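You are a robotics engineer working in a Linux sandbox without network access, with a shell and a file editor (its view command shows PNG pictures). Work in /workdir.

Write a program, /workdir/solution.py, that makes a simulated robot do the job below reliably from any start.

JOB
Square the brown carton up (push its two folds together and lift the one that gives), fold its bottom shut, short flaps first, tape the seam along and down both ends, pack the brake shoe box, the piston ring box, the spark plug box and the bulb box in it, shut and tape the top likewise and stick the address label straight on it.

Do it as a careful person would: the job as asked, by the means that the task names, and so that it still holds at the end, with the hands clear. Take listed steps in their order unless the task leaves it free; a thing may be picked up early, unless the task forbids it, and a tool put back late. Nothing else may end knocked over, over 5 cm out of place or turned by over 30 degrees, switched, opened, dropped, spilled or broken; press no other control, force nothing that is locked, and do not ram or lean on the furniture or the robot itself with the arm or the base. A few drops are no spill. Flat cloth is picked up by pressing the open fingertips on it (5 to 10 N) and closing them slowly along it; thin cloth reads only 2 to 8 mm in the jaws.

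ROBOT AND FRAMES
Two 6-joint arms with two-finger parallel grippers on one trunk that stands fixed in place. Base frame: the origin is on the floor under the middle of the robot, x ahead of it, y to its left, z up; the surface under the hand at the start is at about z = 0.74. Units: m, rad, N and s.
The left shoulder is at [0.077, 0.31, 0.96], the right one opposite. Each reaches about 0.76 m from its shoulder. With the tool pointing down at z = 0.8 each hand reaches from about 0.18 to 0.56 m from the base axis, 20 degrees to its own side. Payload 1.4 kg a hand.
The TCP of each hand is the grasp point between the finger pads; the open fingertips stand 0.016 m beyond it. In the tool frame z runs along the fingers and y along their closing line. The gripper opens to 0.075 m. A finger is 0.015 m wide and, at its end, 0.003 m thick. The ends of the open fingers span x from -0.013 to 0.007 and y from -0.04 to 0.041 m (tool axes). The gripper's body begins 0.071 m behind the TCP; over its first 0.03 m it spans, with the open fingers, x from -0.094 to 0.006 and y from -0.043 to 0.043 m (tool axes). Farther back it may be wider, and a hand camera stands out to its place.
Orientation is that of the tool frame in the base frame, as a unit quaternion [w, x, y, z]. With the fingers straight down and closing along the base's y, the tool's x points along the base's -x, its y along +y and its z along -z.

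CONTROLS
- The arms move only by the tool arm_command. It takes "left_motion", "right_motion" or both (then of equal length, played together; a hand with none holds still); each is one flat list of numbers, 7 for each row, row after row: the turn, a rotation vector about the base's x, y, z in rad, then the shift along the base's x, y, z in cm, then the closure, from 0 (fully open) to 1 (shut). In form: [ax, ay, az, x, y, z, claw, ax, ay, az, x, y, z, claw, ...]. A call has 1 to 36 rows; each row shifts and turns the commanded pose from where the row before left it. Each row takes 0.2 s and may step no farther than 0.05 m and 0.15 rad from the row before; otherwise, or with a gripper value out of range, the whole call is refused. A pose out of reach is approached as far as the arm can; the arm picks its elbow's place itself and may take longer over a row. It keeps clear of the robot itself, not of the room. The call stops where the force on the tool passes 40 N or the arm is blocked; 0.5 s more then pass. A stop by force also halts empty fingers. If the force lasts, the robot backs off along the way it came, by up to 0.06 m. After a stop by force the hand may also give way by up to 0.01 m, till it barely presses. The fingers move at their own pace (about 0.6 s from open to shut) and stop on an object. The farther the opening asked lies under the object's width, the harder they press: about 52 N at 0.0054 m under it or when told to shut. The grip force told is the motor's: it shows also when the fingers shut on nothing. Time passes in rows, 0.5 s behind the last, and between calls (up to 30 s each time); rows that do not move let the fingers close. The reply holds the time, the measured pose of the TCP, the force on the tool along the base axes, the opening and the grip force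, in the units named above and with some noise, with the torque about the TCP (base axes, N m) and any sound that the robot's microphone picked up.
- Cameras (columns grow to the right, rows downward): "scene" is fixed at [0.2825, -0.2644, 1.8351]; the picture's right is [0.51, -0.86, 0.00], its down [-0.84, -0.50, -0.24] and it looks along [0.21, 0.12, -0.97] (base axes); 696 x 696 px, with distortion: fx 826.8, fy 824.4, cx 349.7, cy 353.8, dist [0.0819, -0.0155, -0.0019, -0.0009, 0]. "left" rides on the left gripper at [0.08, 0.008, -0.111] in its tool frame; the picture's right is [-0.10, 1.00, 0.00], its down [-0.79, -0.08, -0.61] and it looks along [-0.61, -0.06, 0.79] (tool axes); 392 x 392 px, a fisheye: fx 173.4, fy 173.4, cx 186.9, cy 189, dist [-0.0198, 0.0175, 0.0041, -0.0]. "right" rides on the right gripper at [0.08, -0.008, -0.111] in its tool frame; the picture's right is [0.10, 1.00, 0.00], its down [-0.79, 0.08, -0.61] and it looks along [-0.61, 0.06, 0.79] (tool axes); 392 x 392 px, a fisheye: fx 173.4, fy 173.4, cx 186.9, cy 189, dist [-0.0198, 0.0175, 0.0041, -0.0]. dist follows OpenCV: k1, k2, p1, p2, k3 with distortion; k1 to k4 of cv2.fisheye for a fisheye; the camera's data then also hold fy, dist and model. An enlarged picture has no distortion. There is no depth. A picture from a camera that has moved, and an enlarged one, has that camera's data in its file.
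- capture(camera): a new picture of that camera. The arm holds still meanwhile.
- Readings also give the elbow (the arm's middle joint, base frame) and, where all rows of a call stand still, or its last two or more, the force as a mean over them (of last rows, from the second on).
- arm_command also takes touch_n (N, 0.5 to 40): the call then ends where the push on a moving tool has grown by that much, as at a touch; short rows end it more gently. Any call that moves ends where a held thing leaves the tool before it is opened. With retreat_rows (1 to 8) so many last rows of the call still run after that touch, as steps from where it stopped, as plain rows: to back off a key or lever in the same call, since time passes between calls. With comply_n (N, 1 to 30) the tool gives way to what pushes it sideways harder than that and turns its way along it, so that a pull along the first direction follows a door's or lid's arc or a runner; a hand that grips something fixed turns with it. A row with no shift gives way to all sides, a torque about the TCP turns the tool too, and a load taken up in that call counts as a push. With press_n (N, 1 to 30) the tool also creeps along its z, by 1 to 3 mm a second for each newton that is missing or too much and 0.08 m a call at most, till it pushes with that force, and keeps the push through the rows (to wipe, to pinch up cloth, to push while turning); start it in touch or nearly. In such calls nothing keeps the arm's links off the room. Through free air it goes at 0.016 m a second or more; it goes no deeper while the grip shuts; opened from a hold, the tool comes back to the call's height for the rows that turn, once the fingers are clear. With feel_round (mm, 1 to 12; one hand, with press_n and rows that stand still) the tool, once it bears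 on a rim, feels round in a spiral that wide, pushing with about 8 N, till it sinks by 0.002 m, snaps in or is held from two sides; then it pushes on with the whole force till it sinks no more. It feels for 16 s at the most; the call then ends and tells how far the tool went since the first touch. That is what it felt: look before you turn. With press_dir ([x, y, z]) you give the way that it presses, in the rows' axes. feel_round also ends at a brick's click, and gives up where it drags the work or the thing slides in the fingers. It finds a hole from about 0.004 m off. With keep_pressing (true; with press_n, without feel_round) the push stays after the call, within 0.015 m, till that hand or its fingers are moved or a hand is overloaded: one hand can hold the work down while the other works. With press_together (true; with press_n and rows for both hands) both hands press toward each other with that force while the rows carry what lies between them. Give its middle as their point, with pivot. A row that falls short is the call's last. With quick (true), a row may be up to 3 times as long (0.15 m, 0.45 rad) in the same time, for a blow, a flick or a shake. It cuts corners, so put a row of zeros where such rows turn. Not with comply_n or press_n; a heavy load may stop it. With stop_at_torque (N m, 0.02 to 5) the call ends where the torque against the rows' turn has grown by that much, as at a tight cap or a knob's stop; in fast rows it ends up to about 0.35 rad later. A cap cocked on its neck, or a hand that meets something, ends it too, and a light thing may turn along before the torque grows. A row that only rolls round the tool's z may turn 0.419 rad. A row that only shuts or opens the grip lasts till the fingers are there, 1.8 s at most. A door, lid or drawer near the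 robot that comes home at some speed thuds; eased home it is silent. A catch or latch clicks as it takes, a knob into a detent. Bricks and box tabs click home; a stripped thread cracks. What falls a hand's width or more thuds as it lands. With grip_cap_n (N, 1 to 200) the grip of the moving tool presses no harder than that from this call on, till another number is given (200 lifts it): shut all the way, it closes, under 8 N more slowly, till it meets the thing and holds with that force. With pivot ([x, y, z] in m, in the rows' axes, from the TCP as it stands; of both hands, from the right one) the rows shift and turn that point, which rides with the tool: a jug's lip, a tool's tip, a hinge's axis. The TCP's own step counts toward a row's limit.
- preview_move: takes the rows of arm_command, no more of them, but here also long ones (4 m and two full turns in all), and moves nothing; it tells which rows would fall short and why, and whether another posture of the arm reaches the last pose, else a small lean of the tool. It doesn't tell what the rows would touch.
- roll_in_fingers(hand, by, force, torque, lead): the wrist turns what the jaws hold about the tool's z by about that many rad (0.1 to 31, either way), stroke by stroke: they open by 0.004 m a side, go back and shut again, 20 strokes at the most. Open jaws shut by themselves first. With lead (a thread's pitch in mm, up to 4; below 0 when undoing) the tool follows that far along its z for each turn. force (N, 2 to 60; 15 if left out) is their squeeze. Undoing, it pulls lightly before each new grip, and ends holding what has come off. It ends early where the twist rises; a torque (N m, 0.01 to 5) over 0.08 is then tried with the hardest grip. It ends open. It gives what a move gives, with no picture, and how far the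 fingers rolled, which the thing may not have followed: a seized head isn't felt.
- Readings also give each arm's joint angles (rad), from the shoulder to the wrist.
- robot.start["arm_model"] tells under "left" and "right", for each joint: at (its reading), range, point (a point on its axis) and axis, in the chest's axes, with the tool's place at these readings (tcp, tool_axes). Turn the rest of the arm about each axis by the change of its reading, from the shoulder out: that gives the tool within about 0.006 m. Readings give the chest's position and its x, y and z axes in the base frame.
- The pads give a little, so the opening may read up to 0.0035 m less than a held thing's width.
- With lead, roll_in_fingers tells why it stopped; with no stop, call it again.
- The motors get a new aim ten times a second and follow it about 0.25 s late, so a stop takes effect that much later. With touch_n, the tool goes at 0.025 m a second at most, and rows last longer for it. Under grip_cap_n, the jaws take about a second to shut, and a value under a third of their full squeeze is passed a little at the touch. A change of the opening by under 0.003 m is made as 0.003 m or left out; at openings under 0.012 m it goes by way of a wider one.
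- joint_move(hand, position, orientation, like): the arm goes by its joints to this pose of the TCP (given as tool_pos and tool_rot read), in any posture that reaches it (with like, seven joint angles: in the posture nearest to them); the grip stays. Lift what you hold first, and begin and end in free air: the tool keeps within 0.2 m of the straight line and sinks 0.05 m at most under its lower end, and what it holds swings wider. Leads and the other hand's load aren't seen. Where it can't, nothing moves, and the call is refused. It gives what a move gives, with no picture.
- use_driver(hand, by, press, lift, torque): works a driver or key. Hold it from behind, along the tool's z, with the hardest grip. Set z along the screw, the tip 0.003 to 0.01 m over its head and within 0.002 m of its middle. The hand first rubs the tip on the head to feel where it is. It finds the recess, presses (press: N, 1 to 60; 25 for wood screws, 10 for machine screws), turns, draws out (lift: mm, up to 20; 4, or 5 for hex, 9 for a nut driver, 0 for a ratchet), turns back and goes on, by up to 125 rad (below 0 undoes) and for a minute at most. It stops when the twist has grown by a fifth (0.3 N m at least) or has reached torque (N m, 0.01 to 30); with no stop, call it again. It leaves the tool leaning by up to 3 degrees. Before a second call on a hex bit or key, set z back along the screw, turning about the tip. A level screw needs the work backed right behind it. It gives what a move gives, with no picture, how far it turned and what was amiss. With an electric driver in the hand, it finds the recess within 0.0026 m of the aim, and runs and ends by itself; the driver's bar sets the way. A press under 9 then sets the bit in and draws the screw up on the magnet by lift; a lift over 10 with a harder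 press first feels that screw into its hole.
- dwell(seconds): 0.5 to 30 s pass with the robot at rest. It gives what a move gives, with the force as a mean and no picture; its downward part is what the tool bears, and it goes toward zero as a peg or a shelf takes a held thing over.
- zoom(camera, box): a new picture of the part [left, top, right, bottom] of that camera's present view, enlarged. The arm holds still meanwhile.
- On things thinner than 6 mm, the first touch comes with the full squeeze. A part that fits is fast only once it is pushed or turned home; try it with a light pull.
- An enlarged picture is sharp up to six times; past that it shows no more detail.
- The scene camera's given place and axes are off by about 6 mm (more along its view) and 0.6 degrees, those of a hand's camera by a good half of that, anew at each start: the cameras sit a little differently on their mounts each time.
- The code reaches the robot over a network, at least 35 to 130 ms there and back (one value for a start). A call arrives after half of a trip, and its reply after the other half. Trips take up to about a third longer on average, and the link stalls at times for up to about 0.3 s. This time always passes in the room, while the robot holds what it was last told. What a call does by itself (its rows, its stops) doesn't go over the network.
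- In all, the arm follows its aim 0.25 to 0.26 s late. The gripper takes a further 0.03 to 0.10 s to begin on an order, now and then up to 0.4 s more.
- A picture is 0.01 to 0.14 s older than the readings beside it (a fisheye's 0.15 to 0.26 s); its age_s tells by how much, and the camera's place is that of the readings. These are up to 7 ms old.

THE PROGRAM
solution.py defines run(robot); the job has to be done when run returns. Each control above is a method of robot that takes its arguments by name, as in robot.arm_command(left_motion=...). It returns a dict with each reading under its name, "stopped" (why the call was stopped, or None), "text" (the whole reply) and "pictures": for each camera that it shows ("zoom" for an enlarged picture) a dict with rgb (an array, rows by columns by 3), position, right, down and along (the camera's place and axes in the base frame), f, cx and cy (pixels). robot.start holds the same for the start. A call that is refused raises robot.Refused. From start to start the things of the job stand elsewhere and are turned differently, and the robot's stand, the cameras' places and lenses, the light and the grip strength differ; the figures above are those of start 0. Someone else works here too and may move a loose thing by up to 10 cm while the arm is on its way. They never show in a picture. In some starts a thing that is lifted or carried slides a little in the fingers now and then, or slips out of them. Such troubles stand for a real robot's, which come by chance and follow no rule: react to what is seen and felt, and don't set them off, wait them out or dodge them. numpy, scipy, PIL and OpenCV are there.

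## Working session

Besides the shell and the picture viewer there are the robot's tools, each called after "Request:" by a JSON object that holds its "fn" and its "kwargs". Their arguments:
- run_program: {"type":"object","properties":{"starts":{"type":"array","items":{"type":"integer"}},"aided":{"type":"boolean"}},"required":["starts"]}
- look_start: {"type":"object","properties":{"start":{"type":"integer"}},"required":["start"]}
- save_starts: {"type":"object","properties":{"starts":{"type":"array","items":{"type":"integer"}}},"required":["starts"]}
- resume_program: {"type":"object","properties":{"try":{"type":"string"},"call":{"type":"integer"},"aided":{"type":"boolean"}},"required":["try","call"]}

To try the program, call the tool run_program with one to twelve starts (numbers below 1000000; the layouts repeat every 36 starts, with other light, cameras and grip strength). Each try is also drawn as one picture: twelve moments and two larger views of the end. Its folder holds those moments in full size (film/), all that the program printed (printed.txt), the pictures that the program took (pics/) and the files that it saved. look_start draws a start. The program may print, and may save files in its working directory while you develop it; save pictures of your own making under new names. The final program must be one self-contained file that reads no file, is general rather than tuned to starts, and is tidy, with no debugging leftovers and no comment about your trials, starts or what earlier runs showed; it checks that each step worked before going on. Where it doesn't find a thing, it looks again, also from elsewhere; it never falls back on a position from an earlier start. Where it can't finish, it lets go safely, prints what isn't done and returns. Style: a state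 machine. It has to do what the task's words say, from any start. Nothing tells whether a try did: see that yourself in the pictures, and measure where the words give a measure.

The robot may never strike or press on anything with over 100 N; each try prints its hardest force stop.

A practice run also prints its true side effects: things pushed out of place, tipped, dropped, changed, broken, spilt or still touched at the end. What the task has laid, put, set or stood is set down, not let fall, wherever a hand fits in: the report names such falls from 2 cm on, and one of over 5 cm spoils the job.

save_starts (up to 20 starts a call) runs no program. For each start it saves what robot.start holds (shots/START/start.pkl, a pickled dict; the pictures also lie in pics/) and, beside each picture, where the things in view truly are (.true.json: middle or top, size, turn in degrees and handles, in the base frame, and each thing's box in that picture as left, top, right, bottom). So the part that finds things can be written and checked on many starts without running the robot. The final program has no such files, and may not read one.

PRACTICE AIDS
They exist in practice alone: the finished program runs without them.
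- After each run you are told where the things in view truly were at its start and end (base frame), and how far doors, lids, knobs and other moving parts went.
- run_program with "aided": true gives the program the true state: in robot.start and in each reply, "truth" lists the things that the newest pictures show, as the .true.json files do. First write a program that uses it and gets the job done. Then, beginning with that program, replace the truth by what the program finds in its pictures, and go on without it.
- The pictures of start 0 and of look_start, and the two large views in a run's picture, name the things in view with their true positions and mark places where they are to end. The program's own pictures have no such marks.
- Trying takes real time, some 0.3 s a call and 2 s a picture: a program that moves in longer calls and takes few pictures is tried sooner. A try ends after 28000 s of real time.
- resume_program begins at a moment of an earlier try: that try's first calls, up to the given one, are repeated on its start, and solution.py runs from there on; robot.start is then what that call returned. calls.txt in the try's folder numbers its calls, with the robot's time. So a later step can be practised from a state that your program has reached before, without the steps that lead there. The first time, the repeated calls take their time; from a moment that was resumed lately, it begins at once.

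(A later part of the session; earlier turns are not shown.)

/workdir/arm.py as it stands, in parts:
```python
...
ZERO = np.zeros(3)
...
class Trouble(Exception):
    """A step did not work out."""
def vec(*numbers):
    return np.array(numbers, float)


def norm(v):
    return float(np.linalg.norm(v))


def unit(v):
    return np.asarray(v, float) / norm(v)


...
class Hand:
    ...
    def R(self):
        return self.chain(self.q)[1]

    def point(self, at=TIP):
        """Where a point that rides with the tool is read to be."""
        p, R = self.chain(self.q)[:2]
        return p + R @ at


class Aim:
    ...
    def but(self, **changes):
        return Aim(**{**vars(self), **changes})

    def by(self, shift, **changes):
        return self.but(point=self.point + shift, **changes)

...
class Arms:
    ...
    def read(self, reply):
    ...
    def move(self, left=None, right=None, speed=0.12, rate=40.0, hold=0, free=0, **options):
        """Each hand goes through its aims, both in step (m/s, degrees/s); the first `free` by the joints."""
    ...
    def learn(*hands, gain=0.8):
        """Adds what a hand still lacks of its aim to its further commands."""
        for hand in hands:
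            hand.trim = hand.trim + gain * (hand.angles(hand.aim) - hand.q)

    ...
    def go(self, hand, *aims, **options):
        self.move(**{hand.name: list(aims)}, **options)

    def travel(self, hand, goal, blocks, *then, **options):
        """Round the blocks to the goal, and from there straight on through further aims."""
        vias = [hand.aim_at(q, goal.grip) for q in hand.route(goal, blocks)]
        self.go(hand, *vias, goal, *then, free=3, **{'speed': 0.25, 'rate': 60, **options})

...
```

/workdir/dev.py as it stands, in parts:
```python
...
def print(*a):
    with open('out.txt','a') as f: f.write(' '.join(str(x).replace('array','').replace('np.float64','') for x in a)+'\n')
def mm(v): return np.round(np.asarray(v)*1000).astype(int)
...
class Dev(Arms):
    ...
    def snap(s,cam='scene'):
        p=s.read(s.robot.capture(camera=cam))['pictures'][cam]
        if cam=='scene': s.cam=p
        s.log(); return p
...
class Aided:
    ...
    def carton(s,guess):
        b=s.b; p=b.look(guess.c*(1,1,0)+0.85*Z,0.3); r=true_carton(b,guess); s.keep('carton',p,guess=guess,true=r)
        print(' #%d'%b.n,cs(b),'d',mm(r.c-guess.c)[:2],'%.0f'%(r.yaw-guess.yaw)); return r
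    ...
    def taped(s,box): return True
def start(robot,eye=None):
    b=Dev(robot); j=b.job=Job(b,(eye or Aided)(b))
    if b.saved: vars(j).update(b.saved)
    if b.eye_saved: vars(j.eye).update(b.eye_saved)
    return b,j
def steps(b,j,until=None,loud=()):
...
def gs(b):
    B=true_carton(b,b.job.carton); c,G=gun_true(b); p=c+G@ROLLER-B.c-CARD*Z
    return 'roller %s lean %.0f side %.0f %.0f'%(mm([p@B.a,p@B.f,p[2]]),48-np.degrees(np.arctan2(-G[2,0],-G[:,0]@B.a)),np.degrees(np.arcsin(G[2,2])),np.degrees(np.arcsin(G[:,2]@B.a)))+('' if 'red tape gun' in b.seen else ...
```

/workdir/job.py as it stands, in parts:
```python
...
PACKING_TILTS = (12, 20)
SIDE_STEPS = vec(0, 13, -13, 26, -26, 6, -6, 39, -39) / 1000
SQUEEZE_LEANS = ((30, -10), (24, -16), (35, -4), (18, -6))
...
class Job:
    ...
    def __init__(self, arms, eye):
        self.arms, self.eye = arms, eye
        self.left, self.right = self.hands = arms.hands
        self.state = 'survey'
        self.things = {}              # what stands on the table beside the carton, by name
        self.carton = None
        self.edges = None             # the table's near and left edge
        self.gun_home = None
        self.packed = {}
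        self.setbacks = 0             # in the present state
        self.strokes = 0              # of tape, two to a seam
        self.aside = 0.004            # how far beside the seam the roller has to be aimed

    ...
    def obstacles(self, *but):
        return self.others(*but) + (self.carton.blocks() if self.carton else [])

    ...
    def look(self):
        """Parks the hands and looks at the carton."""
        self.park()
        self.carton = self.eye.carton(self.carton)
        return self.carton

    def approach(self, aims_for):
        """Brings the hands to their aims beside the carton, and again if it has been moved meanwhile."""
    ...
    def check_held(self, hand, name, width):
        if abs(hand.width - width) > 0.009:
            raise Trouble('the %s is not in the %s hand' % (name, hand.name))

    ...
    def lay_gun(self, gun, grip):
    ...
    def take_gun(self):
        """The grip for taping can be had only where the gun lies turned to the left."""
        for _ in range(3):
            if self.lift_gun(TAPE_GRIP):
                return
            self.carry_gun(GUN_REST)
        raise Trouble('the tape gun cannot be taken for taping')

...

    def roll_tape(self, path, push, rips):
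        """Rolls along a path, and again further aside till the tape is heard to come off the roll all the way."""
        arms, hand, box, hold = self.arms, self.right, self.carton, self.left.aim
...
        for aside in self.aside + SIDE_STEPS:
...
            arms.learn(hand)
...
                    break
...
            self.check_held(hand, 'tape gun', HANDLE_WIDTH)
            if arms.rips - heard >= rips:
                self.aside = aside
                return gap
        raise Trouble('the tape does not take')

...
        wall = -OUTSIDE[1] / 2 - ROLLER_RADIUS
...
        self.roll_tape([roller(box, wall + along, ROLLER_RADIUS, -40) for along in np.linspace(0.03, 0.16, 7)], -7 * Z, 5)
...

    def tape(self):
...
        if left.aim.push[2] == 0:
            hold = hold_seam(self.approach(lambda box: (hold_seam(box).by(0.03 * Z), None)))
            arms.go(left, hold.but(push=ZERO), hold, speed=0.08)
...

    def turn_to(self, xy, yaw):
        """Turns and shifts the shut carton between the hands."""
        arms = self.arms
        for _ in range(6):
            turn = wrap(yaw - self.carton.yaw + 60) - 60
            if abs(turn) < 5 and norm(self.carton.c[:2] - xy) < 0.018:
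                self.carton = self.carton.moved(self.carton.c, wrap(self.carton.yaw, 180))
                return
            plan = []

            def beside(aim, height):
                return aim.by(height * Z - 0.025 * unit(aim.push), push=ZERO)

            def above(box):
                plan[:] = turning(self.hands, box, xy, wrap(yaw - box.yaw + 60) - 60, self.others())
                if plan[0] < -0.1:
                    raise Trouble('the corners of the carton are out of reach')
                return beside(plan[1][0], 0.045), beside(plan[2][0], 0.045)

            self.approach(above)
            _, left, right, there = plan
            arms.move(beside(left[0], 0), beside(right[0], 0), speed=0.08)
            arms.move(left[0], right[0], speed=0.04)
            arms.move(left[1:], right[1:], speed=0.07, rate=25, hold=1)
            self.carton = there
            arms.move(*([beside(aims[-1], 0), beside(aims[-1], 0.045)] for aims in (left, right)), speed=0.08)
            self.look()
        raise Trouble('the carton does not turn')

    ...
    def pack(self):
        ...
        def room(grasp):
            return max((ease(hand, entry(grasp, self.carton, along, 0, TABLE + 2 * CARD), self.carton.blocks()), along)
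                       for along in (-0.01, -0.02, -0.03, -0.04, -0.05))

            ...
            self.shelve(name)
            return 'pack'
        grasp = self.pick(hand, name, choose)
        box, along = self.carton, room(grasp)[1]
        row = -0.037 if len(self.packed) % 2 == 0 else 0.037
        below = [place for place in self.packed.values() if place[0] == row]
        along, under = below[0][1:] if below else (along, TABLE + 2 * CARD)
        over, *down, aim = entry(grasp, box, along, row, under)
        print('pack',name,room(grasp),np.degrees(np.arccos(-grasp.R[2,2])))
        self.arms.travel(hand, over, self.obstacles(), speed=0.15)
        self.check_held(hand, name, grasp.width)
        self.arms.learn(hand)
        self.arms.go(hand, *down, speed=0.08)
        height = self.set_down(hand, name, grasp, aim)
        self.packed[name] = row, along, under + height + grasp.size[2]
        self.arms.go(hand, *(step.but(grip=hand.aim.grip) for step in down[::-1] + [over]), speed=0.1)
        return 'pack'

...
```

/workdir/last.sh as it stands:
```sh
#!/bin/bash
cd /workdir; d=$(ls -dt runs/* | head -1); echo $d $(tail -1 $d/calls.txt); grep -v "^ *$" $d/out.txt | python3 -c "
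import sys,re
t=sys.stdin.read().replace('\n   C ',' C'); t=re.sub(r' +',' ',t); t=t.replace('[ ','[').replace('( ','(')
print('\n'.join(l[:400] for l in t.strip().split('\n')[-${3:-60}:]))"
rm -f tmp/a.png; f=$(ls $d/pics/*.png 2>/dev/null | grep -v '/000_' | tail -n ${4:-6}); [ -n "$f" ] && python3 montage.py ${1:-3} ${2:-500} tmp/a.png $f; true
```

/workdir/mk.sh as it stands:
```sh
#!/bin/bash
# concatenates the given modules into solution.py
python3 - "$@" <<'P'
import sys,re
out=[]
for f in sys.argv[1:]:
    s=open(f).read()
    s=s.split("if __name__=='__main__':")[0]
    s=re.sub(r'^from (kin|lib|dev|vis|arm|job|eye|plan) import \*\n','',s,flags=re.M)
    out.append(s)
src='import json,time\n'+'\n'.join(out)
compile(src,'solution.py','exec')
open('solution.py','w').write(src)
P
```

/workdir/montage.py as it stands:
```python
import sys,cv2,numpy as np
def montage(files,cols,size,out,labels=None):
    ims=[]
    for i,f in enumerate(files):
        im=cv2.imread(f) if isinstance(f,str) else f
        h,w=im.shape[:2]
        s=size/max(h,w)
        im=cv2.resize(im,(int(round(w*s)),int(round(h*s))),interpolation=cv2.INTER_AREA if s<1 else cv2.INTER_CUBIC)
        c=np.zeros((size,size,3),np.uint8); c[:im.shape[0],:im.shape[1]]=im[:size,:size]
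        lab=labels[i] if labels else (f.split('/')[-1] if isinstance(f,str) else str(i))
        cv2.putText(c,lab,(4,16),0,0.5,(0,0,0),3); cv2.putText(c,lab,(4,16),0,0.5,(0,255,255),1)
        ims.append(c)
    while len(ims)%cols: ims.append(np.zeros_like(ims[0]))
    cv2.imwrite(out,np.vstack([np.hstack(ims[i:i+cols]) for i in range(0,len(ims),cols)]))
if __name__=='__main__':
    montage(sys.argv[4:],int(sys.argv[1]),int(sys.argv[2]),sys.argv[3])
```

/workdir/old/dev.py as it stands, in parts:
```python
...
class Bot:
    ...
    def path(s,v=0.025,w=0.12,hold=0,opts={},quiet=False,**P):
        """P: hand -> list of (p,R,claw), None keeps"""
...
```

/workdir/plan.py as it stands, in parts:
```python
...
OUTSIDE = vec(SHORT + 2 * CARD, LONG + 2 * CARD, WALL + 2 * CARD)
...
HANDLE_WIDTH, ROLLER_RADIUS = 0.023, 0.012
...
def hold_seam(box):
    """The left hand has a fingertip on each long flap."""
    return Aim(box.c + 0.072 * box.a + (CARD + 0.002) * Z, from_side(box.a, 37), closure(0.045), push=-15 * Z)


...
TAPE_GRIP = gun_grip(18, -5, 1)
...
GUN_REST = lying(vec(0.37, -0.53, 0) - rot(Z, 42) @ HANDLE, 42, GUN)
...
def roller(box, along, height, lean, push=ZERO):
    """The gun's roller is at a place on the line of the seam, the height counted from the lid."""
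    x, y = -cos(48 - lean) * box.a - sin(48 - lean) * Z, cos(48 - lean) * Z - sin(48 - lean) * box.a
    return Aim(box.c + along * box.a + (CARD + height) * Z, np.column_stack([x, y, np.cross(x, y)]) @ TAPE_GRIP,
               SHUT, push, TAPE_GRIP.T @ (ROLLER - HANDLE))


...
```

Request:
{"fn": "resume_program", "kwargs": {"try": "072_start20", "call": 187, "aided": true}}

```text
start 20: the program ran to its end; ended at 582 s after 91 calls; force stops 0; side effects: spares carton back bottom is still touched; spares carton front bottom is still touched; spares gun is still touched; picture: runs/076_start20/film.png
truly, at the start (base frame, m): brown carton middle [0.45, -0.165, 0.742], turned -90.0 degrees; brake shoe box middle [0.313, 0.063, 0.758], turned -77.0 degrees; brown carton inside top [0.405, -0.165, 0.828], turned -90.0 degrees; piston ring box middle [0.407, 0.212, 0.75], turned 168.0 degrees; spark plug box middle [0.509, 0.239, 0.752], turned 155.0 degrees; bulb box middle [0.638, -0.043, 0.759], turned 2.0 degrees; address label middle [0.635, 0.15, 0.815], turned -90.0 degrees; brown carton front bottom flap middle [0.356, -0.165, 0.742], turned to 0.0 degrees (shut 90.0, open 0.0); brown carton left bottom flap middle [0.36, -0.13, 0.749], turned to 0.0 degrees (shut 90.0, open 0.0); brown carton left wall middle [0.45, -0.13, 0.749], turned to 2.0 degrees (shut 90.0, open 0.0); brown carton back bottom flap middle [0.356, -0.335, 0.752], turned to 0.0 degrees (shut 90.0, open 0.0); brown carton back wall middle [0.45, -0.335, 0.752], turned to 178.0 degrees (shut 90.0, open 0.0); brown carton left top flap middle [0.54, -0.13, 0.749], turned to 0.0 degrees (shut 90.0, open 0.0); brown carton front top flap middle [0.544, -0.165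, 0.742], turned to 0.0 degrees (shut 90.0, open 0.0); brown carton back top flap middle [0.544, -0.335, 0.752], turned to 0.0 degrees (shut 90.0, open 0.0); label feeder middle [0.661, 0.15, 0.777], turned -90.0 degrees
truly, at the end (base frame, m): brown carton middle [0.506, -0.102, 0.876], turned 99.0 degrees; brake shoe box middle [0.419, 0.357, 0.758], turned 7.0 degrees; brown carton inside top [0.421, -0.115, 0.921], turned 99.0 degrees; piston ring box middle [0.407, 0.212, 0.75], turned 168.0 degrees; spark plug box middle [0.509, 0.239, 0.752], turned 155.0 degrees; bulb box middle [0.328, 0.152, 0.759], turned -32.0 degrees; address label middle [0.635, 0.15, 0.815], turned -90.0 degrees; brown carton right bottom flap middle [0.407, -0.035, 0.923], turned to 90.0 degrees (shut 90.0, open 0.0); brown carton right wall middle [0.402, 0.008, 0.876], turned to 88.0 degrees (shut 90.0, open 0.0); brown carton back bottom flap middle [0.377, -0.116, 0.927], turned to 90.3 degrees (shut 90.0, open 0.0); red tape gun middle [0.41, -0.118, 1.125], turned -144.0 degrees; brown carton front bottom flap middle [0.464, -0.109, 0.927], turned to 89.7 degrees (shut 90.0, open 0.0); brown carton back wall middle [0.334, -0.122, 0.876], turned to 92.0 degrees (shut 90.0, open 0.0); brown carton left bottom flap middle [0.433, -0.19, 0.923], turned to 90.0 degrees (shut 90.0, open 0.0); brown carton right top flap middle [0.402, 0.008, 0.786], turned to 0.0 degrees (shut 90.0, open 0.0); brown carton back top flap middle [0.334, -0.123, 0.783], turned to -0.4 degrees (shut 90.0, open 0.0)
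truly, parts that move: brown carton front bottom flap turns from 90 (shut) to 0 (open) degrees: 0 at the start, 0 to 90.2 on the way, 89.7 at the end; brown carton left bottom flap turns from 90 (shut) to 0 (open) degrees: 0 at the start, 0 to 90 on the way, 90 at the end; brown carton left wall turns from 90 (shut) to 0 (open) degrees: 2 at the start, 2 to 88 on the way, 87.9 at the end; brown carton back bottom flap turns from 90 (shut) to 0 (open) degrees: 0 at the start, 0 to 90.3 on the way, 90.3 at the end; brown carton back wall turns from 90 (shut) to 0 (open) degrees: 178 at the start, 92 to 178 on the way, 92 at the end; brown carton left top flap turns from 90 (shut) to 0 (open) degrees: 0 at the start, 0 to 0 on the way, 0 at the end; brown carton front top flap turns from 90 (shut) to 0 (open) degrees: 0 at the start, 0 to 1.4 on the way, 1.4 at the end; brown carton back top flap turns from 90 (shut) to 0 (open) degrees: 0 at the start, -1.2 to 0.4 on the way, -0.4 at the end
```

```bash
cd /workdir; ./last.sh 3 500 60 3
```

```text
runs/076_start20 278 582.2 s arm_command
 #206 heard: rip
 [0 18 -6] 3 roller [-134 7 -12] lean -59 side -0 -1
 [-15 -2 -7] 0 roller [-97 -12 9] lean -37 side 0 -1
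 [-4 -3 -8] 0 roller [-97 -8 9] lean -37 side 2 -0
 [0 -13 -8] 0 roller [-87 -9 10] lean -36 side 3 1
 [0 -14 -8] 0 roller [-66 -9 9] lean -36 side 3 1
 [1 -16 -9] 0 roller [-45 -9 9] lean -36 side 3 1
 #215 heard: snap
 [2 -16 -9] 0 roller [-22 -9 9] lean -36 side 3 1
 [1 -19 -9] 0 roller [-2 -8 10] lean -35 side 3 0
 [2 -19 -9] 0 roller [18 -9 9] lean -35 side 3 1
 [-17 -2 -8] 0 roller [-96 -39 10] lean -38 side 4 -0
 [4 -1 -8] 0 roller [-94 -17 10] lean -38 side 2 -0
 [1 -11 -8] 0 roller [-85 -23 10] lean -36 side 3 1
 [2 -14 -9] 0 roller [-67 -19 9] lean -35 side 2 1
 [3 -14 -9] 0 roller [-45 -20 9] lean -35 side 2 1
 [1 -16 -9] 0 roller [-20 -23 10] lean -36 side 3 1
 [0 -17 -8] 0 roller [-1 -23 9] lean -35 side 2 1
 [-1 -18 -8] 0 roller [21 -24 9] lean -35 side 2 1
 [-18 -2 -8] 0 roller [-96 -17 10] lean -37 side 4 0
 [-2 -1 -9] 0 roller [-96 -8 10] lean -37 side 6 1
 [0 -13 -10] 0 roller [-89 -9 10] lean -35 side 7 2
 [1 -18 -10] 0 roller [-70 -8 10] lean -35 side 7 2
 [1 -18 -10] 0 roller [-49 -9 10] lean -35 side 7 2
 [1 -18 -10] 0 roller [-26 -9 10] lean -35 side 7 2
 [1 -20 -10] 0 roller [-5 -10 10] lean -35 side 7 2
 [0 -24 -10] 0 roller [11 -9 10] lean -34 side 6 2
 [-19 -2 -9] 0 roller [-96 -63 10] lean -37 side 7 1
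 [2 -1 -9] 0 roller [-95 -43 10] lean -37 side 7 1
 [3 -13 -9] 0 roller [-86 -43 10] lean -36 side 7 2
 [3 -15 -10] 0 roller [-66 -44 10] lean -35 side 7 2
 [1 -15 -10] 0 roller [-45 -45 10] lean -35 side 7 2
 [0 -17 -9] 0 roller [-24 -45 10] lean -35 side 6 2
 [0 -19 -9] 0 roller [-4 -46 10] lean -35 side 6 2
 [0 -19 -9] 0 roller [19 -44 10] lean -34 side 6 2
 [-20 -2 -9] 0 roller [-98 -16 10] lean -37 side 7 1
 [-2 0 -11] 0 roller [-97 -8 10] lean -37 side 10 1
 [0 -14 -12] 0 roller [-90 -7 10] lean -35 side 10 3
 [2 -15 -12] 0 roller [-69 -8 10] lean -35 side 11 3
 [1 -19 -12] 0 roller [-48 -10 10] lean -35 side 11 3
 [1 -20 -13] 0 roller [-29 -9 9] lean -34 side 10 3
 [2 -20 -12] 0 roller [-5 -9 10] lean -35 side 11 3
 [1 -21 -12] 0 roller [15 -9 10] lean -34 side 10 3
 [-22 -2 -12] 0 roller [-99 -60 10] lean -37 side 11 2
 [0 -1 -12] 0 roller [-98 -39 10] lean -37 side 11 1
 [3 -14 -12] 0 roller [-89 -37 10] lean -35 side 11 3
 [3 -16 -12] 0 roller [-69 -36 10] lean -35 side 10 3
 [1 -19 -12] 0 roller [-51 -38 10] lean -34 side 10 3
 [0 -17 -12] 0 roller [-25 -40 10] lean -35 side 10 3
 [0 -21 -12] 0 roller [-7 -41 10] lean -34 side 10 3
 [1 -20 -12] 0 roller [18 -40 11] lean -35 side 10 3
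 [-21 -2 -12] 0 roller [-99 -48 10] lean -37 side 11 1
 [0 -1 -12] 0 roller [-98 -26 10] lean -36 side 10 1
 [3 -15 -12] 0 roller [-90 -24 10] lean -35 side 10 3
 [2 -16 -12] 0 roller [-68 -25 10] lean -35 side 10 3
 [1 -17 -12] 0 roller [-48 -27 10] lean -35 side 10 3
 [0 -19 -12] 0 roller [-27 -28 11] lean -35 side 10 3
 [0 -19 -12] 0 roller [-5 -29 10] lean -35 side 11 3
 [0 -20 -12] 0 roller [17 -28 11] lean -34 side 10 3
#278 TROUBLE the tape does not take []
```

```bash
cd /workdir; head -24 runs/076*/out.txt | cut -c1-110; python3 - <<'P'
s=open('job.py').read()
a=s.index("    def roll_tape(self"); b=s.index("    def turn_to(self")
new='''    def roll_tape(self, path, push, rips):
        """Rolls along a path, and again further aside till the tape is heard to come off the roll all the way."""
        arms, hand, box, hold = self.arms, self.right, self.carton, self.left.aim
        away, braced = -unit(push), hold.but(push=hold.push - push * (0.55, 0.55, 0))
        for aside in self.aside + SIDE_STEPS:
            first = path[0].by(aside * box.f)
            arms.go(hand, first.by(0.035 * away), first.by(0.022 * away), speed=0.08)
            arms.learn(hand)
            print('  air',mm((hand.point(first.at) - first.point)@box.R),gs(arms))
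            heard = arms.rips
            arms.go(hand, first.by(-0.02 * away), speed=0.04)
            gap = (hand.point(first.at) - first.point) @ away
            print('  touch',mm((hand.point(first.at) - first.point)@box.R),gs(arms))
            for index, aim in enumerate(path):
                arms.move(braced, aim.by(aside * box.f + gap * away, push=push), speed=0.04)
                print('   ',mm((hand.point(first.at) - hand.aim.point)@box.R),arms.rips-heard,gs(arms))
                if index == 3 and arms.rips == heard:
                    break
            arms.move(hold, [hand.aim.but(push=ZERO), hand.aim.by(0.035 * away, push=ZERO)], speed=0.08)
            self.check_held(hand, 'tape gun', HANDLE_WIDTH)
            if arms.rips - heard >= rips:
                self.aside = aside
                return gap
        raise Trouble('the tape does not take')

    def stroke(self):
        """Tapes up the right end, and along the seam to past its middle."""
        arms, hand, box = self.arms, self.right, self.carton
        wall = -OUTSIDE[1] / 2 - ROLLER_RADIUS
        arms.travel(hand, roller(box, wall - 0.04, -0.064, -60), self.obstacles())
        wall -= self.roll_tape([roller(box, wall, height, -60) for height in np.linspace(-0.064, 0, 5)], 7 * box.a, 3)
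        arms.go(hand, roller(box, wall - 0.025, 0.045, -50), speed=0.08, rate=25)
        self.roll_tape([roller(box, wall + along, ROLLER_RADIUS, -40) for along in np.linspace(0.03, 0.16, 7)], -7 * Z, 5)
        arms.go(hand, roller(box, 0.022, 0.064, -40), roller(box, -0.19, 0.064, -40))

    def tape(self):
        """One stroke of the gun, while the left hand holds the lid."""
        arms, left = self.arms, self.left
        if left.aim.push[2] == 0:
            hold = hold_seam(self.approach(lambda box: (hold_seam(box).by(0.03 * Z), None)))
            arms.go(left, hold.but(push=ZERO), hold, speed=0.08)
        hold = left.aim
        self.take_gun()
        self.carton = self.eye.carton(self.carton)
        self.stroke()
        self.lay_gun(GUN_REST, TAPE_GRIP)
        arms.go(left, hold.but(push=ZERO), hold.by(0.05 * Z, push=ZERO))
        if not self.eye.taped(self.look()):
            raise Trouble('the tape is not on the seam')
        self.strokes += 1
        return {1: 'turn', 2: 'tip', 3: 'turn', 4: 'label'}[self.strokes]

'''
s=s[:a]+new+s[b:]
s=s.replace("vec(0, -12, 12, -24, 24, -6, 6)","vec(0, 13, -13, 26, -26, 6, -6, 39, -39)")
open('job.py','w').write(s)
P
cat > exp.py <<'P'
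def run(robot):
    b,j=start(robot); j.aside=0.003
    try: j.stroke()
    except Trouble as e: print(e)
    b.look(j.carton.c,0.2); b.snap('right')
P
./mk.sh arm.py plan.py job.py dev.py exp.py
```

```text
resumed 072_start20 187 tape dt -0.10 d 0.006
== tape #187 t446
 #198 C [ 419 -112  876] y189 p0  d [0 0] -0
    [-12  17   2] 0 roller [-133   -6  -67] lean -60 side -1 -1
    [-7 18 -3] 0 roller [-133    0  -72] lean -60 side -1 -1
    [-1 18 -5] 0 roller [-134    5  -59] lean -59 side -0 -1
  #204 heard: rip
    [ 0 18 -6] 1 roller [-134    6  -44] lean -59 side -0 -1
  #205 heard: rip
    [ 0 17 -6] 2 roller [-134    5  -28] lean -59 side 0 -1
  #206 heard: rip
    [ 0 18 -6] 3 roller [-134    7  -12] lean -59 side -0 -1
    [-15  -2  -7] 0 roller [-97 -12   9] lean -37 side 0 -1
    [-4 -3 -8] 0 roller [-97  -8   9] lean -37 side 2 -0
    [  0 -13  -8] 0 roller [-87  -9  10] lean -36 side 3 1
    [  0 -14  -8] 0 roller [-66  -9   9] lean -36 side 3 1
    [  1 -16  -9] 0 roller [-45  -9   9] lean -36 side 3 1
  #215 heard: snap
    [  2 -16  -9] 0 roller [-22  -9   9] lean -36 side 3 1
    [  1 -19  -9] 0 roller [-2 -8 10] lean -35 side 3 0
    [  2 -19  -9] 0 roller [18 -9  9] lean -35 side 3 1
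    [-17  -2  -8] 0 roller [-96 -39  10] lean -38 side 4 -0
    [ 4 -1 -8] 0 roller [-94 -17  10] lean -38 side 2 -0
    [  1 -11  -8] 0 roller [-85 -23  10] lean -36 side 3 1
```

Request:
{"fn": "resume_program", "kwargs": {"try": "072_start20", "call": 200, "aided": true}}

```text
start 20: the program ran to its end; ended at 566 s after 70 calls; force stops 0; side effects: spares carton back bottom is still touched; spares carton front bottom is still touched; spares gun is still touched; picture: runs/077_start20/film.png
truly, at the start (base frame, m): brown carton middle [0.45, -0.165, 0.742], turned -90.0 degrees; brake shoe box middle [0.313, 0.063, 0.758], turned -77.0 degrees; brown carton inside top [0.405, -0.165, 0.828], turned -90.0 degrees; piston ring box middle [0.407, 0.212, 0.75], turned 168.0 degrees; spark plug box middle [0.509, 0.239, 0.752], turned 155.0 degrees; bulb box middle [0.638, -0.043, 0.759], turned 2.0 degrees; address label middle [0.635, 0.15, 0.815], turned -90.0 degrees; brown carton front bottom flap middle [0.356, -0.165, 0.742], turned to 0.0 degrees (shut 90.0, open 0.0); brown carton left bottom flap middle [0.36, -0.13, 0.749], turned to 0.0 degrees (shut 90.0, open 0.0); brown carton left wall middle [0.45, -0.13, 0.749], turned to 2.0 degrees (shut 90.0, open 0.0); brown carton back bottom flap middle [0.356, -0.335, 0.752], turned to 0.0 degrees (shut 90.0, open 0.0); brown carton back wall middle [0.45, -0.335, 0.752], turned to 178.0 degrees (shut 90.0, open 0.0); brown carton left top flap middle [0.54, -0.13, 0.749], turned to 0.0 degrees (shut 90.0, open 0.0); brown carton front top flap middle [0.544, -0.165, 0.742], turned to 0.0 degrees (shut 90.0, open 0.0); brown carton back top flap middle [0.544, -0.335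, 0.752], turned to 0.0 degrees (shut 90.0, open 0.0); label feeder middle [0.661, 0.15, 0.777], turned -90.0 degrees
truly, at the end (base frame, m): brown carton middle [0.505, -0.102, 0.876], turned 99.0 degrees; brake shoe box middle [0.419, 0.357, 0.758], turned 7.0 degrees; brown carton inside top [0.419, -0.115, 0.921], turned 99.0 degrees; piston ring box middle [0.407, 0.212, 0.75], turned 168.0 degrees; spark plug box middle [0.509, 0.239, 0.752], turned 155.0 degrees; bulb box middle [0.328, 0.152, 0.759], turned -32.0 degrees; address label middle [0.635, 0.15, 0.815], turned -90.0 degrees; brown carton right bottom flap middle [0.406, -0.035, 0.923], turned to 90.0 degrees (shut 90.0, open 0.0); brown carton right wall middle [0.4, 0.008, 0.876], turned to 88.1 degrees (shut 90.0, open 0.0); brown carton back bottom flap middle [0.375, -0.116, 0.927], turned to 90.3 degrees (shut 90.0, open 0.0); red tape gun middle [0.415, -0.37, 1.026], turned 95.0 degrees; brown carton front bottom flap middle [0.462, -0.108, 0.927], turned to 89.6 degrees (shut 90.0, open 0.0); brown carton back wall middle [0.333, -0.123, 0.876], turned to 91.9 degrees (shut 90.0, open 0.0); brown carton left bottom flap middle [0.432, -0.19, 0.923], turned to 90.0 degrees (shut 90.0, open 0.0); brown carton right top flap middle [0.401, 0.008, 0.786], turned to 0.0 degrees (shut 90.0, open 0.0); brown carton back top flap middle [0.333, -0.123, 0.783], turned to 0.4 degrees (shut 90.0, open 0.0)
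truly, parts that move: brown carton front bottom flap turns from 90 (shut) to 0 (open) degrees: 0 at the start, 0 to 89.9 on the way, 89.6 at the end; brown carton left bottom flap turns from 90 (shut) to 0 (open) degrees: 0 at the start, 0 to 90 on the way, 90 at the end; brown carton left wall turns from 90 (shut) to 0 (open) degrees: 2 at the start, 2 to 88.1 on the way, 88.1 at the end; brown carton back bottom flap turns from 90 (shut) to 0 (open) degrees: 0 at the start, 0 to 90.3 on the way, 90.3 at the end; brown carton back wall turns from 90 (shut) to 0 (open) degrees: 178 at the start, 91.9 to 178 on the way, 91.9 at the end; brown carton left top flap turns from 90 (shut) to 0 (open) degrees: 0 at the start, 0 to 0 on the way, 0 at the end; brown carton front top flap turns from 90 (shut) to 0 (open) degrees: 0 at the start, 0 to 1.2 on the way, 0.9 at the end; brown carton back top flap turns from 90 (shut) to 0 (open) degrees: 0 at the start, 0 to 0.4 on the way, 0.4 at the end
```

```bash
cd /workdir; ./last.sh 3 500 60 3 | grep -v heard
```

```text
runs/077_start20 270 566.5 s capture
 touch [3 14 1] roller [-134 19 -66] lean -56 side -3 1
 [-1 4 -1] 0 roller [-135 17 -69] lean -56 side -2 0
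 [-4 4 -6] 0 roller [-135 14 -58] lean -56 side -2 1
 [-5 4 -7] 1 roller [-135 13 -43] lean -56 side -2 1
 [-5 4 -8] 1 roller [-134 13 -28] lean -57 side -2 0
 [-5 4 -7] 2 roller [-134 13 -11] lean -57 side -2 0
 air [-3 -23 -1] roller [-171 -12 -69] lean -57 side -2 0
 touch [5 15 3] roller [-132 -5 -63] lean -56 side -3 1
 [1 3 -1] 0 roller [-134 -8 -69] lean -56 side -2 1
 [-1 4 -4] 0 roller [-134 -9 -56] lean -56 side -2 1
 [-2 4 -5] 0 roller [-133 -10 -41] lean -56 side -2 1
 [-2 5 -5] 0 roller [-132 -11 -25] lean -57 side -2 1
 air [1 -19 -2] roller [-166 29 -70] lean -57 side -2 0
 touch [4 13 3] roller [-134 33 -64] lean -56 side -3 1
 [1 3 1] 0 roller [-133 32 -65] lean -57 side -3 1
 [-2 4 -4] 0 roller [-134 28 -55] lean -57 side -2 1
 [-4 4 -4] 0 roller [-134 26 -40] lean -57 side -2 1
 [-5 4 -4] 0 roller [-136 26 -25] lean -56 side -2 1
 air [1 -25 5] roller [-174 -22 -64] lean -56 side -3 1
 touch [4 15 2] roller [-132 -18 -65] lean -56 side -3 1
 [0 3 -2] 0 roller [-134 -20 -71] lean -56 side -3 0
 [-2 4 -5] 0 roller [-132 -23 -58] lean -57 side -2 0
 [-3 5 -6] 0 roller [-132 -26 -42] lean -57 side -2 0
 [-3 4 -7] 0 roller [-134 -26 -28] lean -56 side -2 0
 air [-1 -19 -4] roller [-166 7 -71] lean -58 side -2 0
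 touch [4 14 3] roller [-135 13 -65] lean -56 side -3 1
 [0 4 -1] 0 roller [-133 12 -67] lean -57 side -3 1
 [-3 4 -4] 0 roller [-134 8 -56] lean -57 side -2 1
 [-3 4 -5] 1 roller [-134 6 -41] lean -57 side -2 1
 [-3 4 -5] 1 roller [-134 7 -25] lean -57 side -2 1
 [-2 4 -4] 2 roller [-134 8 -8] lean -57 side -2 1
 air [-1 -22 0] roller [-170 -4 -68] lean -57 side -2 0
 touch [4 14 3] roller [-133 2 -64] lean -56 side -3 0
 [1 3 -1] 0 roller [-133 0 -68] lean -57 side -3 0
 [-1 4 -5] 0 roller [-133 -3 -56] lean -57 side -2 1
 [-3 4 -5] 1 roller [-133 -5 -41] lean -57 side -2 0
 [-3 4 -5] 1 roller [-133 -5 -25] lean -57 side -2 0
 [-3 4 -4] 2 roller [-133 -5 -9] lean -57 side -2 0
 air [2 -22 2] roller [-170 44 -66] lean -57 side -2 0
 touch [3 12 1] roller [-136 44 -67] lean -56 side -3 1
 [-1 3 -1] 0 roller [-135 42 -69] lean -56 side -3 0
 [-5 4 -7] 0 roller [-135 40 -59] lean -57 side -2 0
 [-5 4 -7] 0 roller [-135 40 -43] lean -57 side -2 0
 [-5 4 -7] 0 roller [-134 38 -27] lean -57 side -2 0
 air [3 -26 3] roller [-175 -34 -65] lean -56 side -3 0
 touch [1 16 -1] roller [-132 -35 -69] lean -56 side -3 1
 [-3 3 -6] 0 roller [-132 -37 -74] lean -57 side -2 1
 [-4 4 -5] 0 roller [-131 -40 -58] lean -57 side -2 1
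 [-5 4 -7] 0 roller [-131 -40 -44] lean -57 side -2 1
 [-6 5 -8] 0 roller [-131 -40 -29] lean -57 side -2 1
the tape does not take
```

```bash
cd /workdir; python3 - <<'P'
s=open('job.py').read()
a=s.index("    def roll_tape(self"); b=s.index("    def tape(self")
new='''    def roll_along(self, path, push):
        """Presses the roller on and rolls it; tells how often the tape ripped, and how early the roller touched."""
        arms, hand, hold = self.arms, self.right, self.left.aim
        away, first = -unit(push), path[0]
        arms.go(hand, first.by(0.035 * away), first.by(0.022 * away), speed=0.08)
        arms.learn(hand)
        before = arms.rips
        arms.go(hand, first.by(-0.02 * away), speed=0.04)
        early = (hand.point(first.at) - first.point) @ away
        print('  touch',mm((hand.point(first.at) - first.point)@self.carton.R),gs(arms))
        for aim in path:
            arms.move(hold.but(push=hold.push - push * (0.55, 0.55, 0)), aim.by(early * away, push=push), speed=0.04)
            print('   ',mm((hand.point(first.at) - hand.aim.point)@self.carton.R),arms.rips-before,gs(arms))
            if arms.rips == before and norm(aim.point - first.point) > 0.06:
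                break
        arms.move(hold, [hand.aim.but(push=ZERO), hand.aim.by(0.035 * away, push=ZERO)], speed=0.08)
        self.check_held(hand, 'tape gun', HANDLE_WIDTH)
        return arms.rips - before, early

    def lay_tape(self, path, push, enough):
        """Tape comes off the roll only on the seam, so the roller tries further aside till it is heard all the way."""
        def beside(aside):
            return [aim.by(aside * self.carton.f) for aim in path]

        for aside in self.aside + SIDE_STEPS:
            rips, early = self.roll_along(beside(aside), push)
            if rips:
                break
        else:
            raise Trouble('the tape does not take')
        self.aside = aside
        for nudged in (aside + 0.006, aside - 0.006):
            if rips < enough:
                rips, early = self.roll_along(beside(nudged), push)
                self.aside = nudged if rips >= enough else aside
        return early

    def stroke(self):
        """Tapes up the right end, and along the seam to past its middle."""
        arms, hand, box = self.arms, self.right, self.carton
        wall = -OUTSIDE[1] / 2 - ROLLER_RADIUS
        arms.travel(hand, roller(box, wall - 0.04, -0.066, -60), self.obstacles())
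        wall -= self.lay_tape([roller(box, wall, height, -60) for height in np.linspace(-0.066, 0, 8)], 7 * box.a, 3)
        arms.go(hand, roller(box, wall - 0.025, 0.045, -50), speed=0.08, rate=25)
        self.lay_tape([roller(box, wall + along, ROLLER_RADIUS, -40) for along in np.linspace(0.03, 0.165, 8)], -7 * Z, 5)
        arms.go(hand, roller(box, 0.022, 0.064, -40), roller(box, -0.19, 0.064, -40))

'''
s=s[:a]+new+s[b:]
s=s.replace("vec(0, 13, -13, 26, -26, 6, -6, 39, -39)","vec(0, 14, -14, 28, -28, 42, -42)").replace("self.aside = 0.004 ","self.aside = 0.006 ")
open('job.py','w').write(s)
P
cat > exp.py <<'P'
def run(robot):
    b,j=start(robot); j.aside=0.006; hold=j.left.aim
    try: j.stroke()
    except Trouble as e: print(e); return
    b.snap('right')
    j.lay_gun(GUN_REST, TAPE_GRIP); b.go(j.left, hold.but(push=ZERO), hold.by(0.05 * Z, push=ZERO)); j.look(); j.strokes+=1; j.state='tip'
    steps(b,j,until='short_flaps')
P
./mk.sh arm.py plan.py job.py dev.py exp.py
```

```text
(no output)
```

Request:
{"fn": "resume_program", "kwargs": {"try": "072_start20", "call": 200, "aided": true}}

```text
start 20: the program ran to its end; ended at 729 s after 120 calls; force stops 0; side effects: none; picture: runs/078_start20/film.png
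truly, at the start (base frame, m): brown carton middle [0.45, -0.165, 0.742], turned -90.0 degrees; brake shoe box middle [0.313, 0.063, 0.758], turned -77.0 degrees; brown carton inside top [0.405, -0.165, 0.828], turned -90.0 degrees; piston ring box middle [0.407, 0.212, 0.75], turned 168.0 degrees; spark plug box middle [0.509, 0.239, 0.752], turned 155.0 degrees; bulb box middle [0.638, -0.043, 0.759], turned 2.0 degrees; address label middle [0.635, 0.15, 0.815], turned -90.0 degrees; brown carton front bottom flap middle [0.356, -0.165, 0.742], turned to 0.0 degrees (shut 90.0, open 0.0); brown carton left bottom flap middle [0.36, -0.13, 0.749], turned to 0.0 degrees (shut 90.0, open 0.0); brown carton left wall middle [0.45, -0.13, 0.749], turned to 2.0 degrees (shut 90.0, open 0.0); brown carton back bottom flap middle [0.356, -0.335, 0.752], turned to 0.0 degrees (shut 90.0, open 0.0); brown carton back wall middle [0.45, -0.335, 0.752], turned to 178.0 degrees (shut 90.0, open 0.0); brown carton left top flap middle [0.54, -0.13, 0.749], turned to 0.0 degrees (shut 90.0, open 0.0); brown carton front top flap middle [0.544, -0.165, 0.742], turned to 0.0 degrees (shut 90.0, open 0.0); brown carton back top flap middle [0.544, -0.335, 0.752], turned to 0.0 degrees (shut 90.0, open 0.0); label feeder middle [0.661, 0.15, 0.777], turned -90.0 degrees
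truly, at the end (base frame, m): brown carton middle [0.309, -0.091, 0.792], turned 102.0 degrees; brake shoe box middle [0.352, -0.101, 0.765], turned -75.0 degrees; brown carton inside top [0.394, -0.073, 0.748], turned 102.0 degrees; piston ring box middle [0.425, -0.087, 0.756], turned -168.0 degrees; spark plug box middle [0.363, -0.1, 0.795], turned 97.0 degrees; bulb box middle [0.431, -0.079, 0.785], turned -83.0 degrees; address label middle [0.635, 0.15, 0.815], turned -90.0 degrees; brown carton back top flap middle [0.479, -0.05, 0.887], turned to -1.1 degrees (shut 90.0, open 0.0); brown carton left top flap middle [0.418, -0.19, 0.883], turned to 0.7 degrees (shut 90.0, open 0.0); brown carton front top flap middle [0.308, -0.091, 0.886], turned to -0.9 degrees (shut 90.0, open 0.0); brown carton right top flap middle [0.369, 0.049, 0.883], turned to 0.0 degrees (shut 90.0, open 0.0); brown carton back wall middle [0.478, -0.05, 0.793], turned to 92.0 degrees (shut 90.0, open 0.0); brown carton left wall middle [0.418, -0.19, 0.793], turned to 88.0 degrees (shut 90.0, open 0.0); brown carton right wall middle [0.369, 0.049, 0.793], turned to 88.0 degrees (shut 90.0, open 0.0); brown carton left bottom flap middle [0.408, -0.148, 0.746], turned to 89.7 degrees (shut 90.0, open 0.0); brown carton back bottom flap middle [0.436, -0.059, 0.742], turned to 89.9 degrees (shut 90.0, open 0.0)
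truly, parts that move: brown carton front bottom flap turns from 90 (shut) to 0 (open) degrees: 0 at the start, 0 to 89.9 on the way, 89.7 at the end; brown carton left bottom flap turns from 90 (shut) to 0 (open) degrees: 0 at the start, 0 to 90 on the way, 89.7 at the end; brown carton left wall turns from 90 (shut) to 0 (open) degrees: 2 at the start, 2 to 88 on the way, 88 at the end; brown carton back bottom flap turns from 90 (shut) to 0 (open) degrees: 0 at the start, 0 to 90.3 on the way, 89.9 at the end; brown carton back wall turns from 90 (shut) to 0 (open) degrees: 178 at the start, 92 to 178 on the way, 92 at the end; brown carton left top flap turns from 90 (shut) to 0 (open) degrees: 0 at the start, 0 to 0.7 on the way, 0.7 at the end; brown carton front top flap turns from 90 (shut) to 0 (open) degrees: 0 at the start, -1.2 to 1.2 on the way, -0.9 at the end; brown carton back top flap turns from 90 (shut) to 0 (open) degrees: 0 at the start, -4.5 to 9.9 on the way, -1.1 at the end
```

```bash
cd /workdir; ./last.sh 3 500 90 3 | grep -v heard..rip
```

```text
runs/078_start20 320 729.0 s arm_command
resumed 072_start20 200 tape dt 0.00 d 0.002
 touch [1 12 0] roller [-134 7 -69] lean -56 side -3 1
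 [-4 4 -4] 0 roller [-133 2 -73] lean -57 side -2 0
 [-7 6 -7] 0 roller [-133 1 -67] lean -57 side -2 0
 [-8 6 -8] 0 roller [-135 -1 -59] lean -56 side -1 0
 [-9 6 -8] 1 roller [-135 -2 -50] lean -56 side -1 0
 [-9 6 -8] 2 roller [-133 -2 -41] lean -57 side -1 0
 [-9 6 -8] 2 roller [-133 -3 -31] lean -57 side -1 0
 [-9 6 -8] 2 roller [-133 -2 -23] lean -57 side -1 0
 [-9 6 -8] 3 roller [-133 -2 -11] lean -57 side -1 0
 touch [12 0 -5] roller [-101 17 11] lean -37 side -5 -0
 [7 -3 -2] 1 roller [-100 14 11] lean -37 side -4 -1
 [6 -15 -3] 2 roller [-98 12 10] lean -36 side -3 0
 [7 -15 -2] 3 roller [-79 15 10] lean -36 side -4 -0
 [7 -16 -3] 4 roller [-59 13 10] lean -36 side -3 1
 [6 -16 -3] 5 roller [-40 13 10] lean -36 side -3 1
 [6 -15 -2] 6 roller [-17 12 10] lean -36 side -3 0
 [7 -14 -2] 7 roller [4 13 10] lean -36 side -3 0
 [7 -16 -2] 8 roller [22 12 10] lean -36 side -3 0
 #225 heard: snap
 #236 C [419 -112 876] y189 p0 d [0 0] 0
== tip #236 t534
 #244 !limit right [0. 0. 0. 5. 0. 0.]
 #247 C [485 -103 829] y190 p90 d [7 -3] 2
== right_up #247 t566
 #257 C [387 -66 793] y198 p180 d [2 9] -1
== pack #257 t595
 #258 C [387 -66 793] y198 p180 d [0 0] 0
pack brake shoe box (0.942852056774405, -0.02) 11.999999999999988
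== pack #272 t623
 #274 C [380 -73 793] y194 p179 d [-7 -7] -4
pack piston ring box (0.9588688061494748, -0.02) 11.999999999999988
== pack #288 t660
 #290 C [391 -71 792] y192 p180 d [12 2] -2
pack spark plug box (0.7496201191707991, -0.02) 11.999999999999988
== pack #304 t694
 #306 C [391 -71 792] y192 p180 d [0 0] 0
pack bulb box (0.6500851468646108, -0.01) 11.999999999999988
 #316 !limit left [0. 0. 4. 0. 0. 0.]
 #317 !limit left [0. 0. 4. 0. 0. 0.]
 #320 !limit left [0. 0. 5. 0. 0. 0.]
== pack #320 t729
== end short_flaps #320
```

View /workdir/runs/078_start20/film.png

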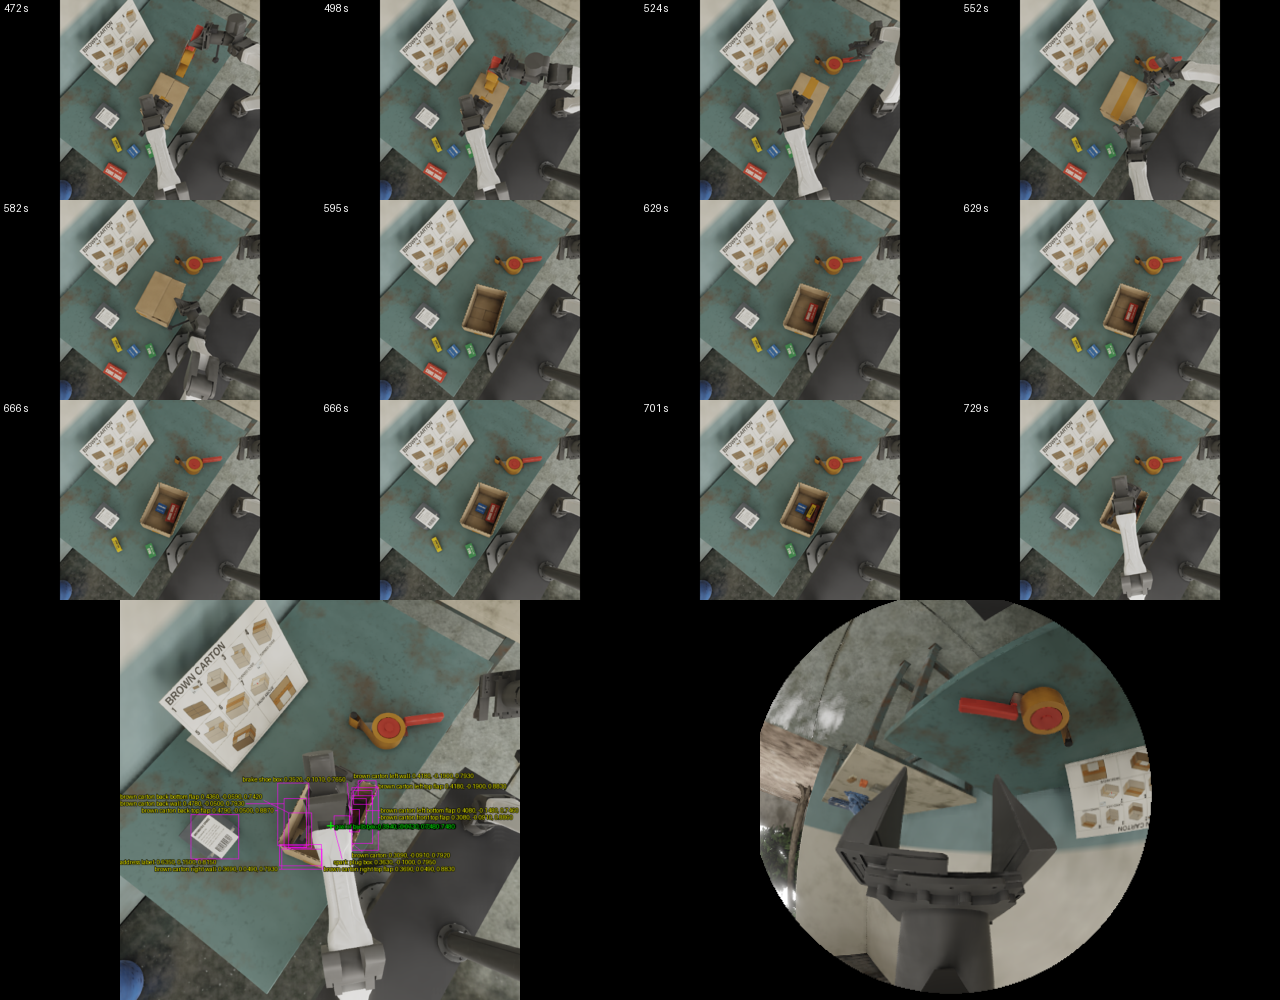

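```bash
cd /workdir; ls runs/*/pics/*zoom* | head -5; ls tmp | head -80; python3 - <<'P'
s=open('job.py').read()
s=s.replace("        print('  touch',mm((hand.point(first.at) - first.point)@self.carton.R),gs(arms))\n","")
s=s.replace("            print('   ',mm((hand.point(first.at) - hand.aim.point)@self.carton.R),arms.rips-before,gs(arms))\n","")
s=s.replace("        self.check_held(hand, 'tape gun', HANDLE_WIDTH)\n        return arms.rips","        print('  rips',arms.rips-before,'early %.3f'%early,gs(arms))\n        self.check_held(hand, 'tape gun', HANDLE_WIDTH)\n        return arms.rips")
s=s.replace("self.aside = 0.006 ","self.aside = 0.0   ")
s=s.replace("""        wall -= self.lay_tape([roller(box, wall, height, -60) for height in np.linspace(-0.066, 0, 8)], 7 * box.a, 3)
""","""        wall -= self.lay_tape([roller(box, wall, height, -60).by(0.008 * box.f) for height in np.linspace(-0.066, 0, 8)],
                              7 * box.a, 3)
""")
s=s.replace("        print('pack',name,room(grasp),np.degrees(np.arccos(-grasp.R[2,2])))\n","")
open('job.py','w').write(s)
P
cat > exp.py <<'P'
def run(robot):
    b,j=start(robot); j.aside=0.0; j.state='short_flaps'
    steps(b,j,until='label')
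P
./mk.sh arm.py plan.py job.py dev.py exp.py
```

```text
runs/003_start7/pics/001_zoom.json
runs/003_start7/pics/001_zoom.png
runs/003_start7/pics/002_zoom.json
runs/003_start7/pics/002_zoom.png
runs/003_start7/pics/003_zoom.json
a.png
b.png
f1.txt
f2.txt
fake.py
fitself.py
lay.pkl
lay.py
m0.png
m1.png
m2.png
t.py
t1.py
```

Request:
{"fn": "resume_program", "kwargs": {"try": "078_start20", "call": 320, "aided": true}}

```text
start 20: the program ran to its end; ended at 1076 s after 159 calls; force stops 0; side effects: none; picture: runs/079_start20/film.png
truly, at the start (base frame, m): brown carton middle [0.45, -0.165, 0.742], turned -90.0 degrees; brake shoe box middle [0.313, 0.063, 0.758], turned -77.0 degrees; brown carton inside top [0.405, -0.165, 0.828], turned -90.0 degrees; piston ring box middle [0.407, 0.212, 0.75], turned 168.0 degrees; spark plug box middle [0.509, 0.239, 0.752], turned 155.0 degrees; bulb box middle [0.638, -0.043, 0.759], turned 2.0 degrees; address label middle [0.635, 0.15, 0.815], turned -90.0 degrees; brown carton front bottom flap middle [0.356, -0.165, 0.742], turned to 0.0 degrees (shut 90.0, open 0.0); brown carton left bottom flap middle [0.36, -0.13, 0.749], turned to 0.0 degrees (shut 90.0, open 0.0); brown carton left wall middle [0.45, -0.13, 0.749], turned to 2.0 degrees (shut 90.0, open 0.0); brown carton back bottom flap middle [0.356, -0.335, 0.752], turned to 0.0 degrees (shut 90.0, open 0.0); brown carton back wall middle [0.45, -0.335, 0.752], turned to 178.0 degrees (shut 90.0, open 0.0); brown carton left top flap middle [0.54, -0.13, 0.749], turned to 0.0 degrees (shut 90.0, open 0.0); brown carton front top flap middle [0.544, -0.165, 0.742], turned to 0.0 degrees (shut 90.0, open 0.0); brown carton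 back top flap middle [0.544, -0.335, 0.752], turned to 0.0 degrees (shut 90.0, open 0.0); label feeder middle [0.661, 0.15, 0.777], turned -90.0 degrees
truly, at the end (base frame, m): brown carton middle [0.466, -0.046, 0.792], turned -67.0 degrees; address label middle [0.635, 0.15, 0.815], turned -90.0 degrees; red tape gun middle [0.4, -0.479, 0.769], turned 43.0 degrees; brown carton right top flap middle [0.417, -0.155, 0.839], turned to 90.0 degrees (shut 90.0, open 0.0); brown carton right wall middle [0.435, -0.195, 0.792], turned to 87.9 degrees (shut 90.0, open 0.0)
truly, parts that move: brown carton front bottom flap turns from 90 (shut) to 0 (open) degrees: 0 at the start, 0 to 90 on the way, 90 at the end; brown carton left bottom flap turns from 90 (shut) to 0 (open) degrees: 0 at the start, 0 to 90 on the way, 89.7 at the end; brown carton left wall turns from 90 (shut) to 0 (open) degrees: 2 at the start, 2 to 88 on the way, 87.9 at the end; brown carton back bottom flap turns from 90 (shut) to 0 (open) degrees: 0 at the start, 0 to 90.3 on the way, 90 at the end; brown carton back wall turns from 90 (shut) to 0 (open) degrees: 178 at the start, 92 to 178 on the way, 92.1 at the end; brown carton left top flap turns from 90 (shut) to 0 (open) degrees: 0 at the start, 0 to 104.5 on the way, 90 at the end; brown carton front top flap turns from 90 (shut) to 0 (open) degrees: 0 at the start, -5.5 to 90.3 on the way, 90 at the end; brown carton back top flap turns from 90 (shut) to 0 (open) degrees: 0 at the start, -1.1 to 90.3 on the way, 90.3 at the end
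```

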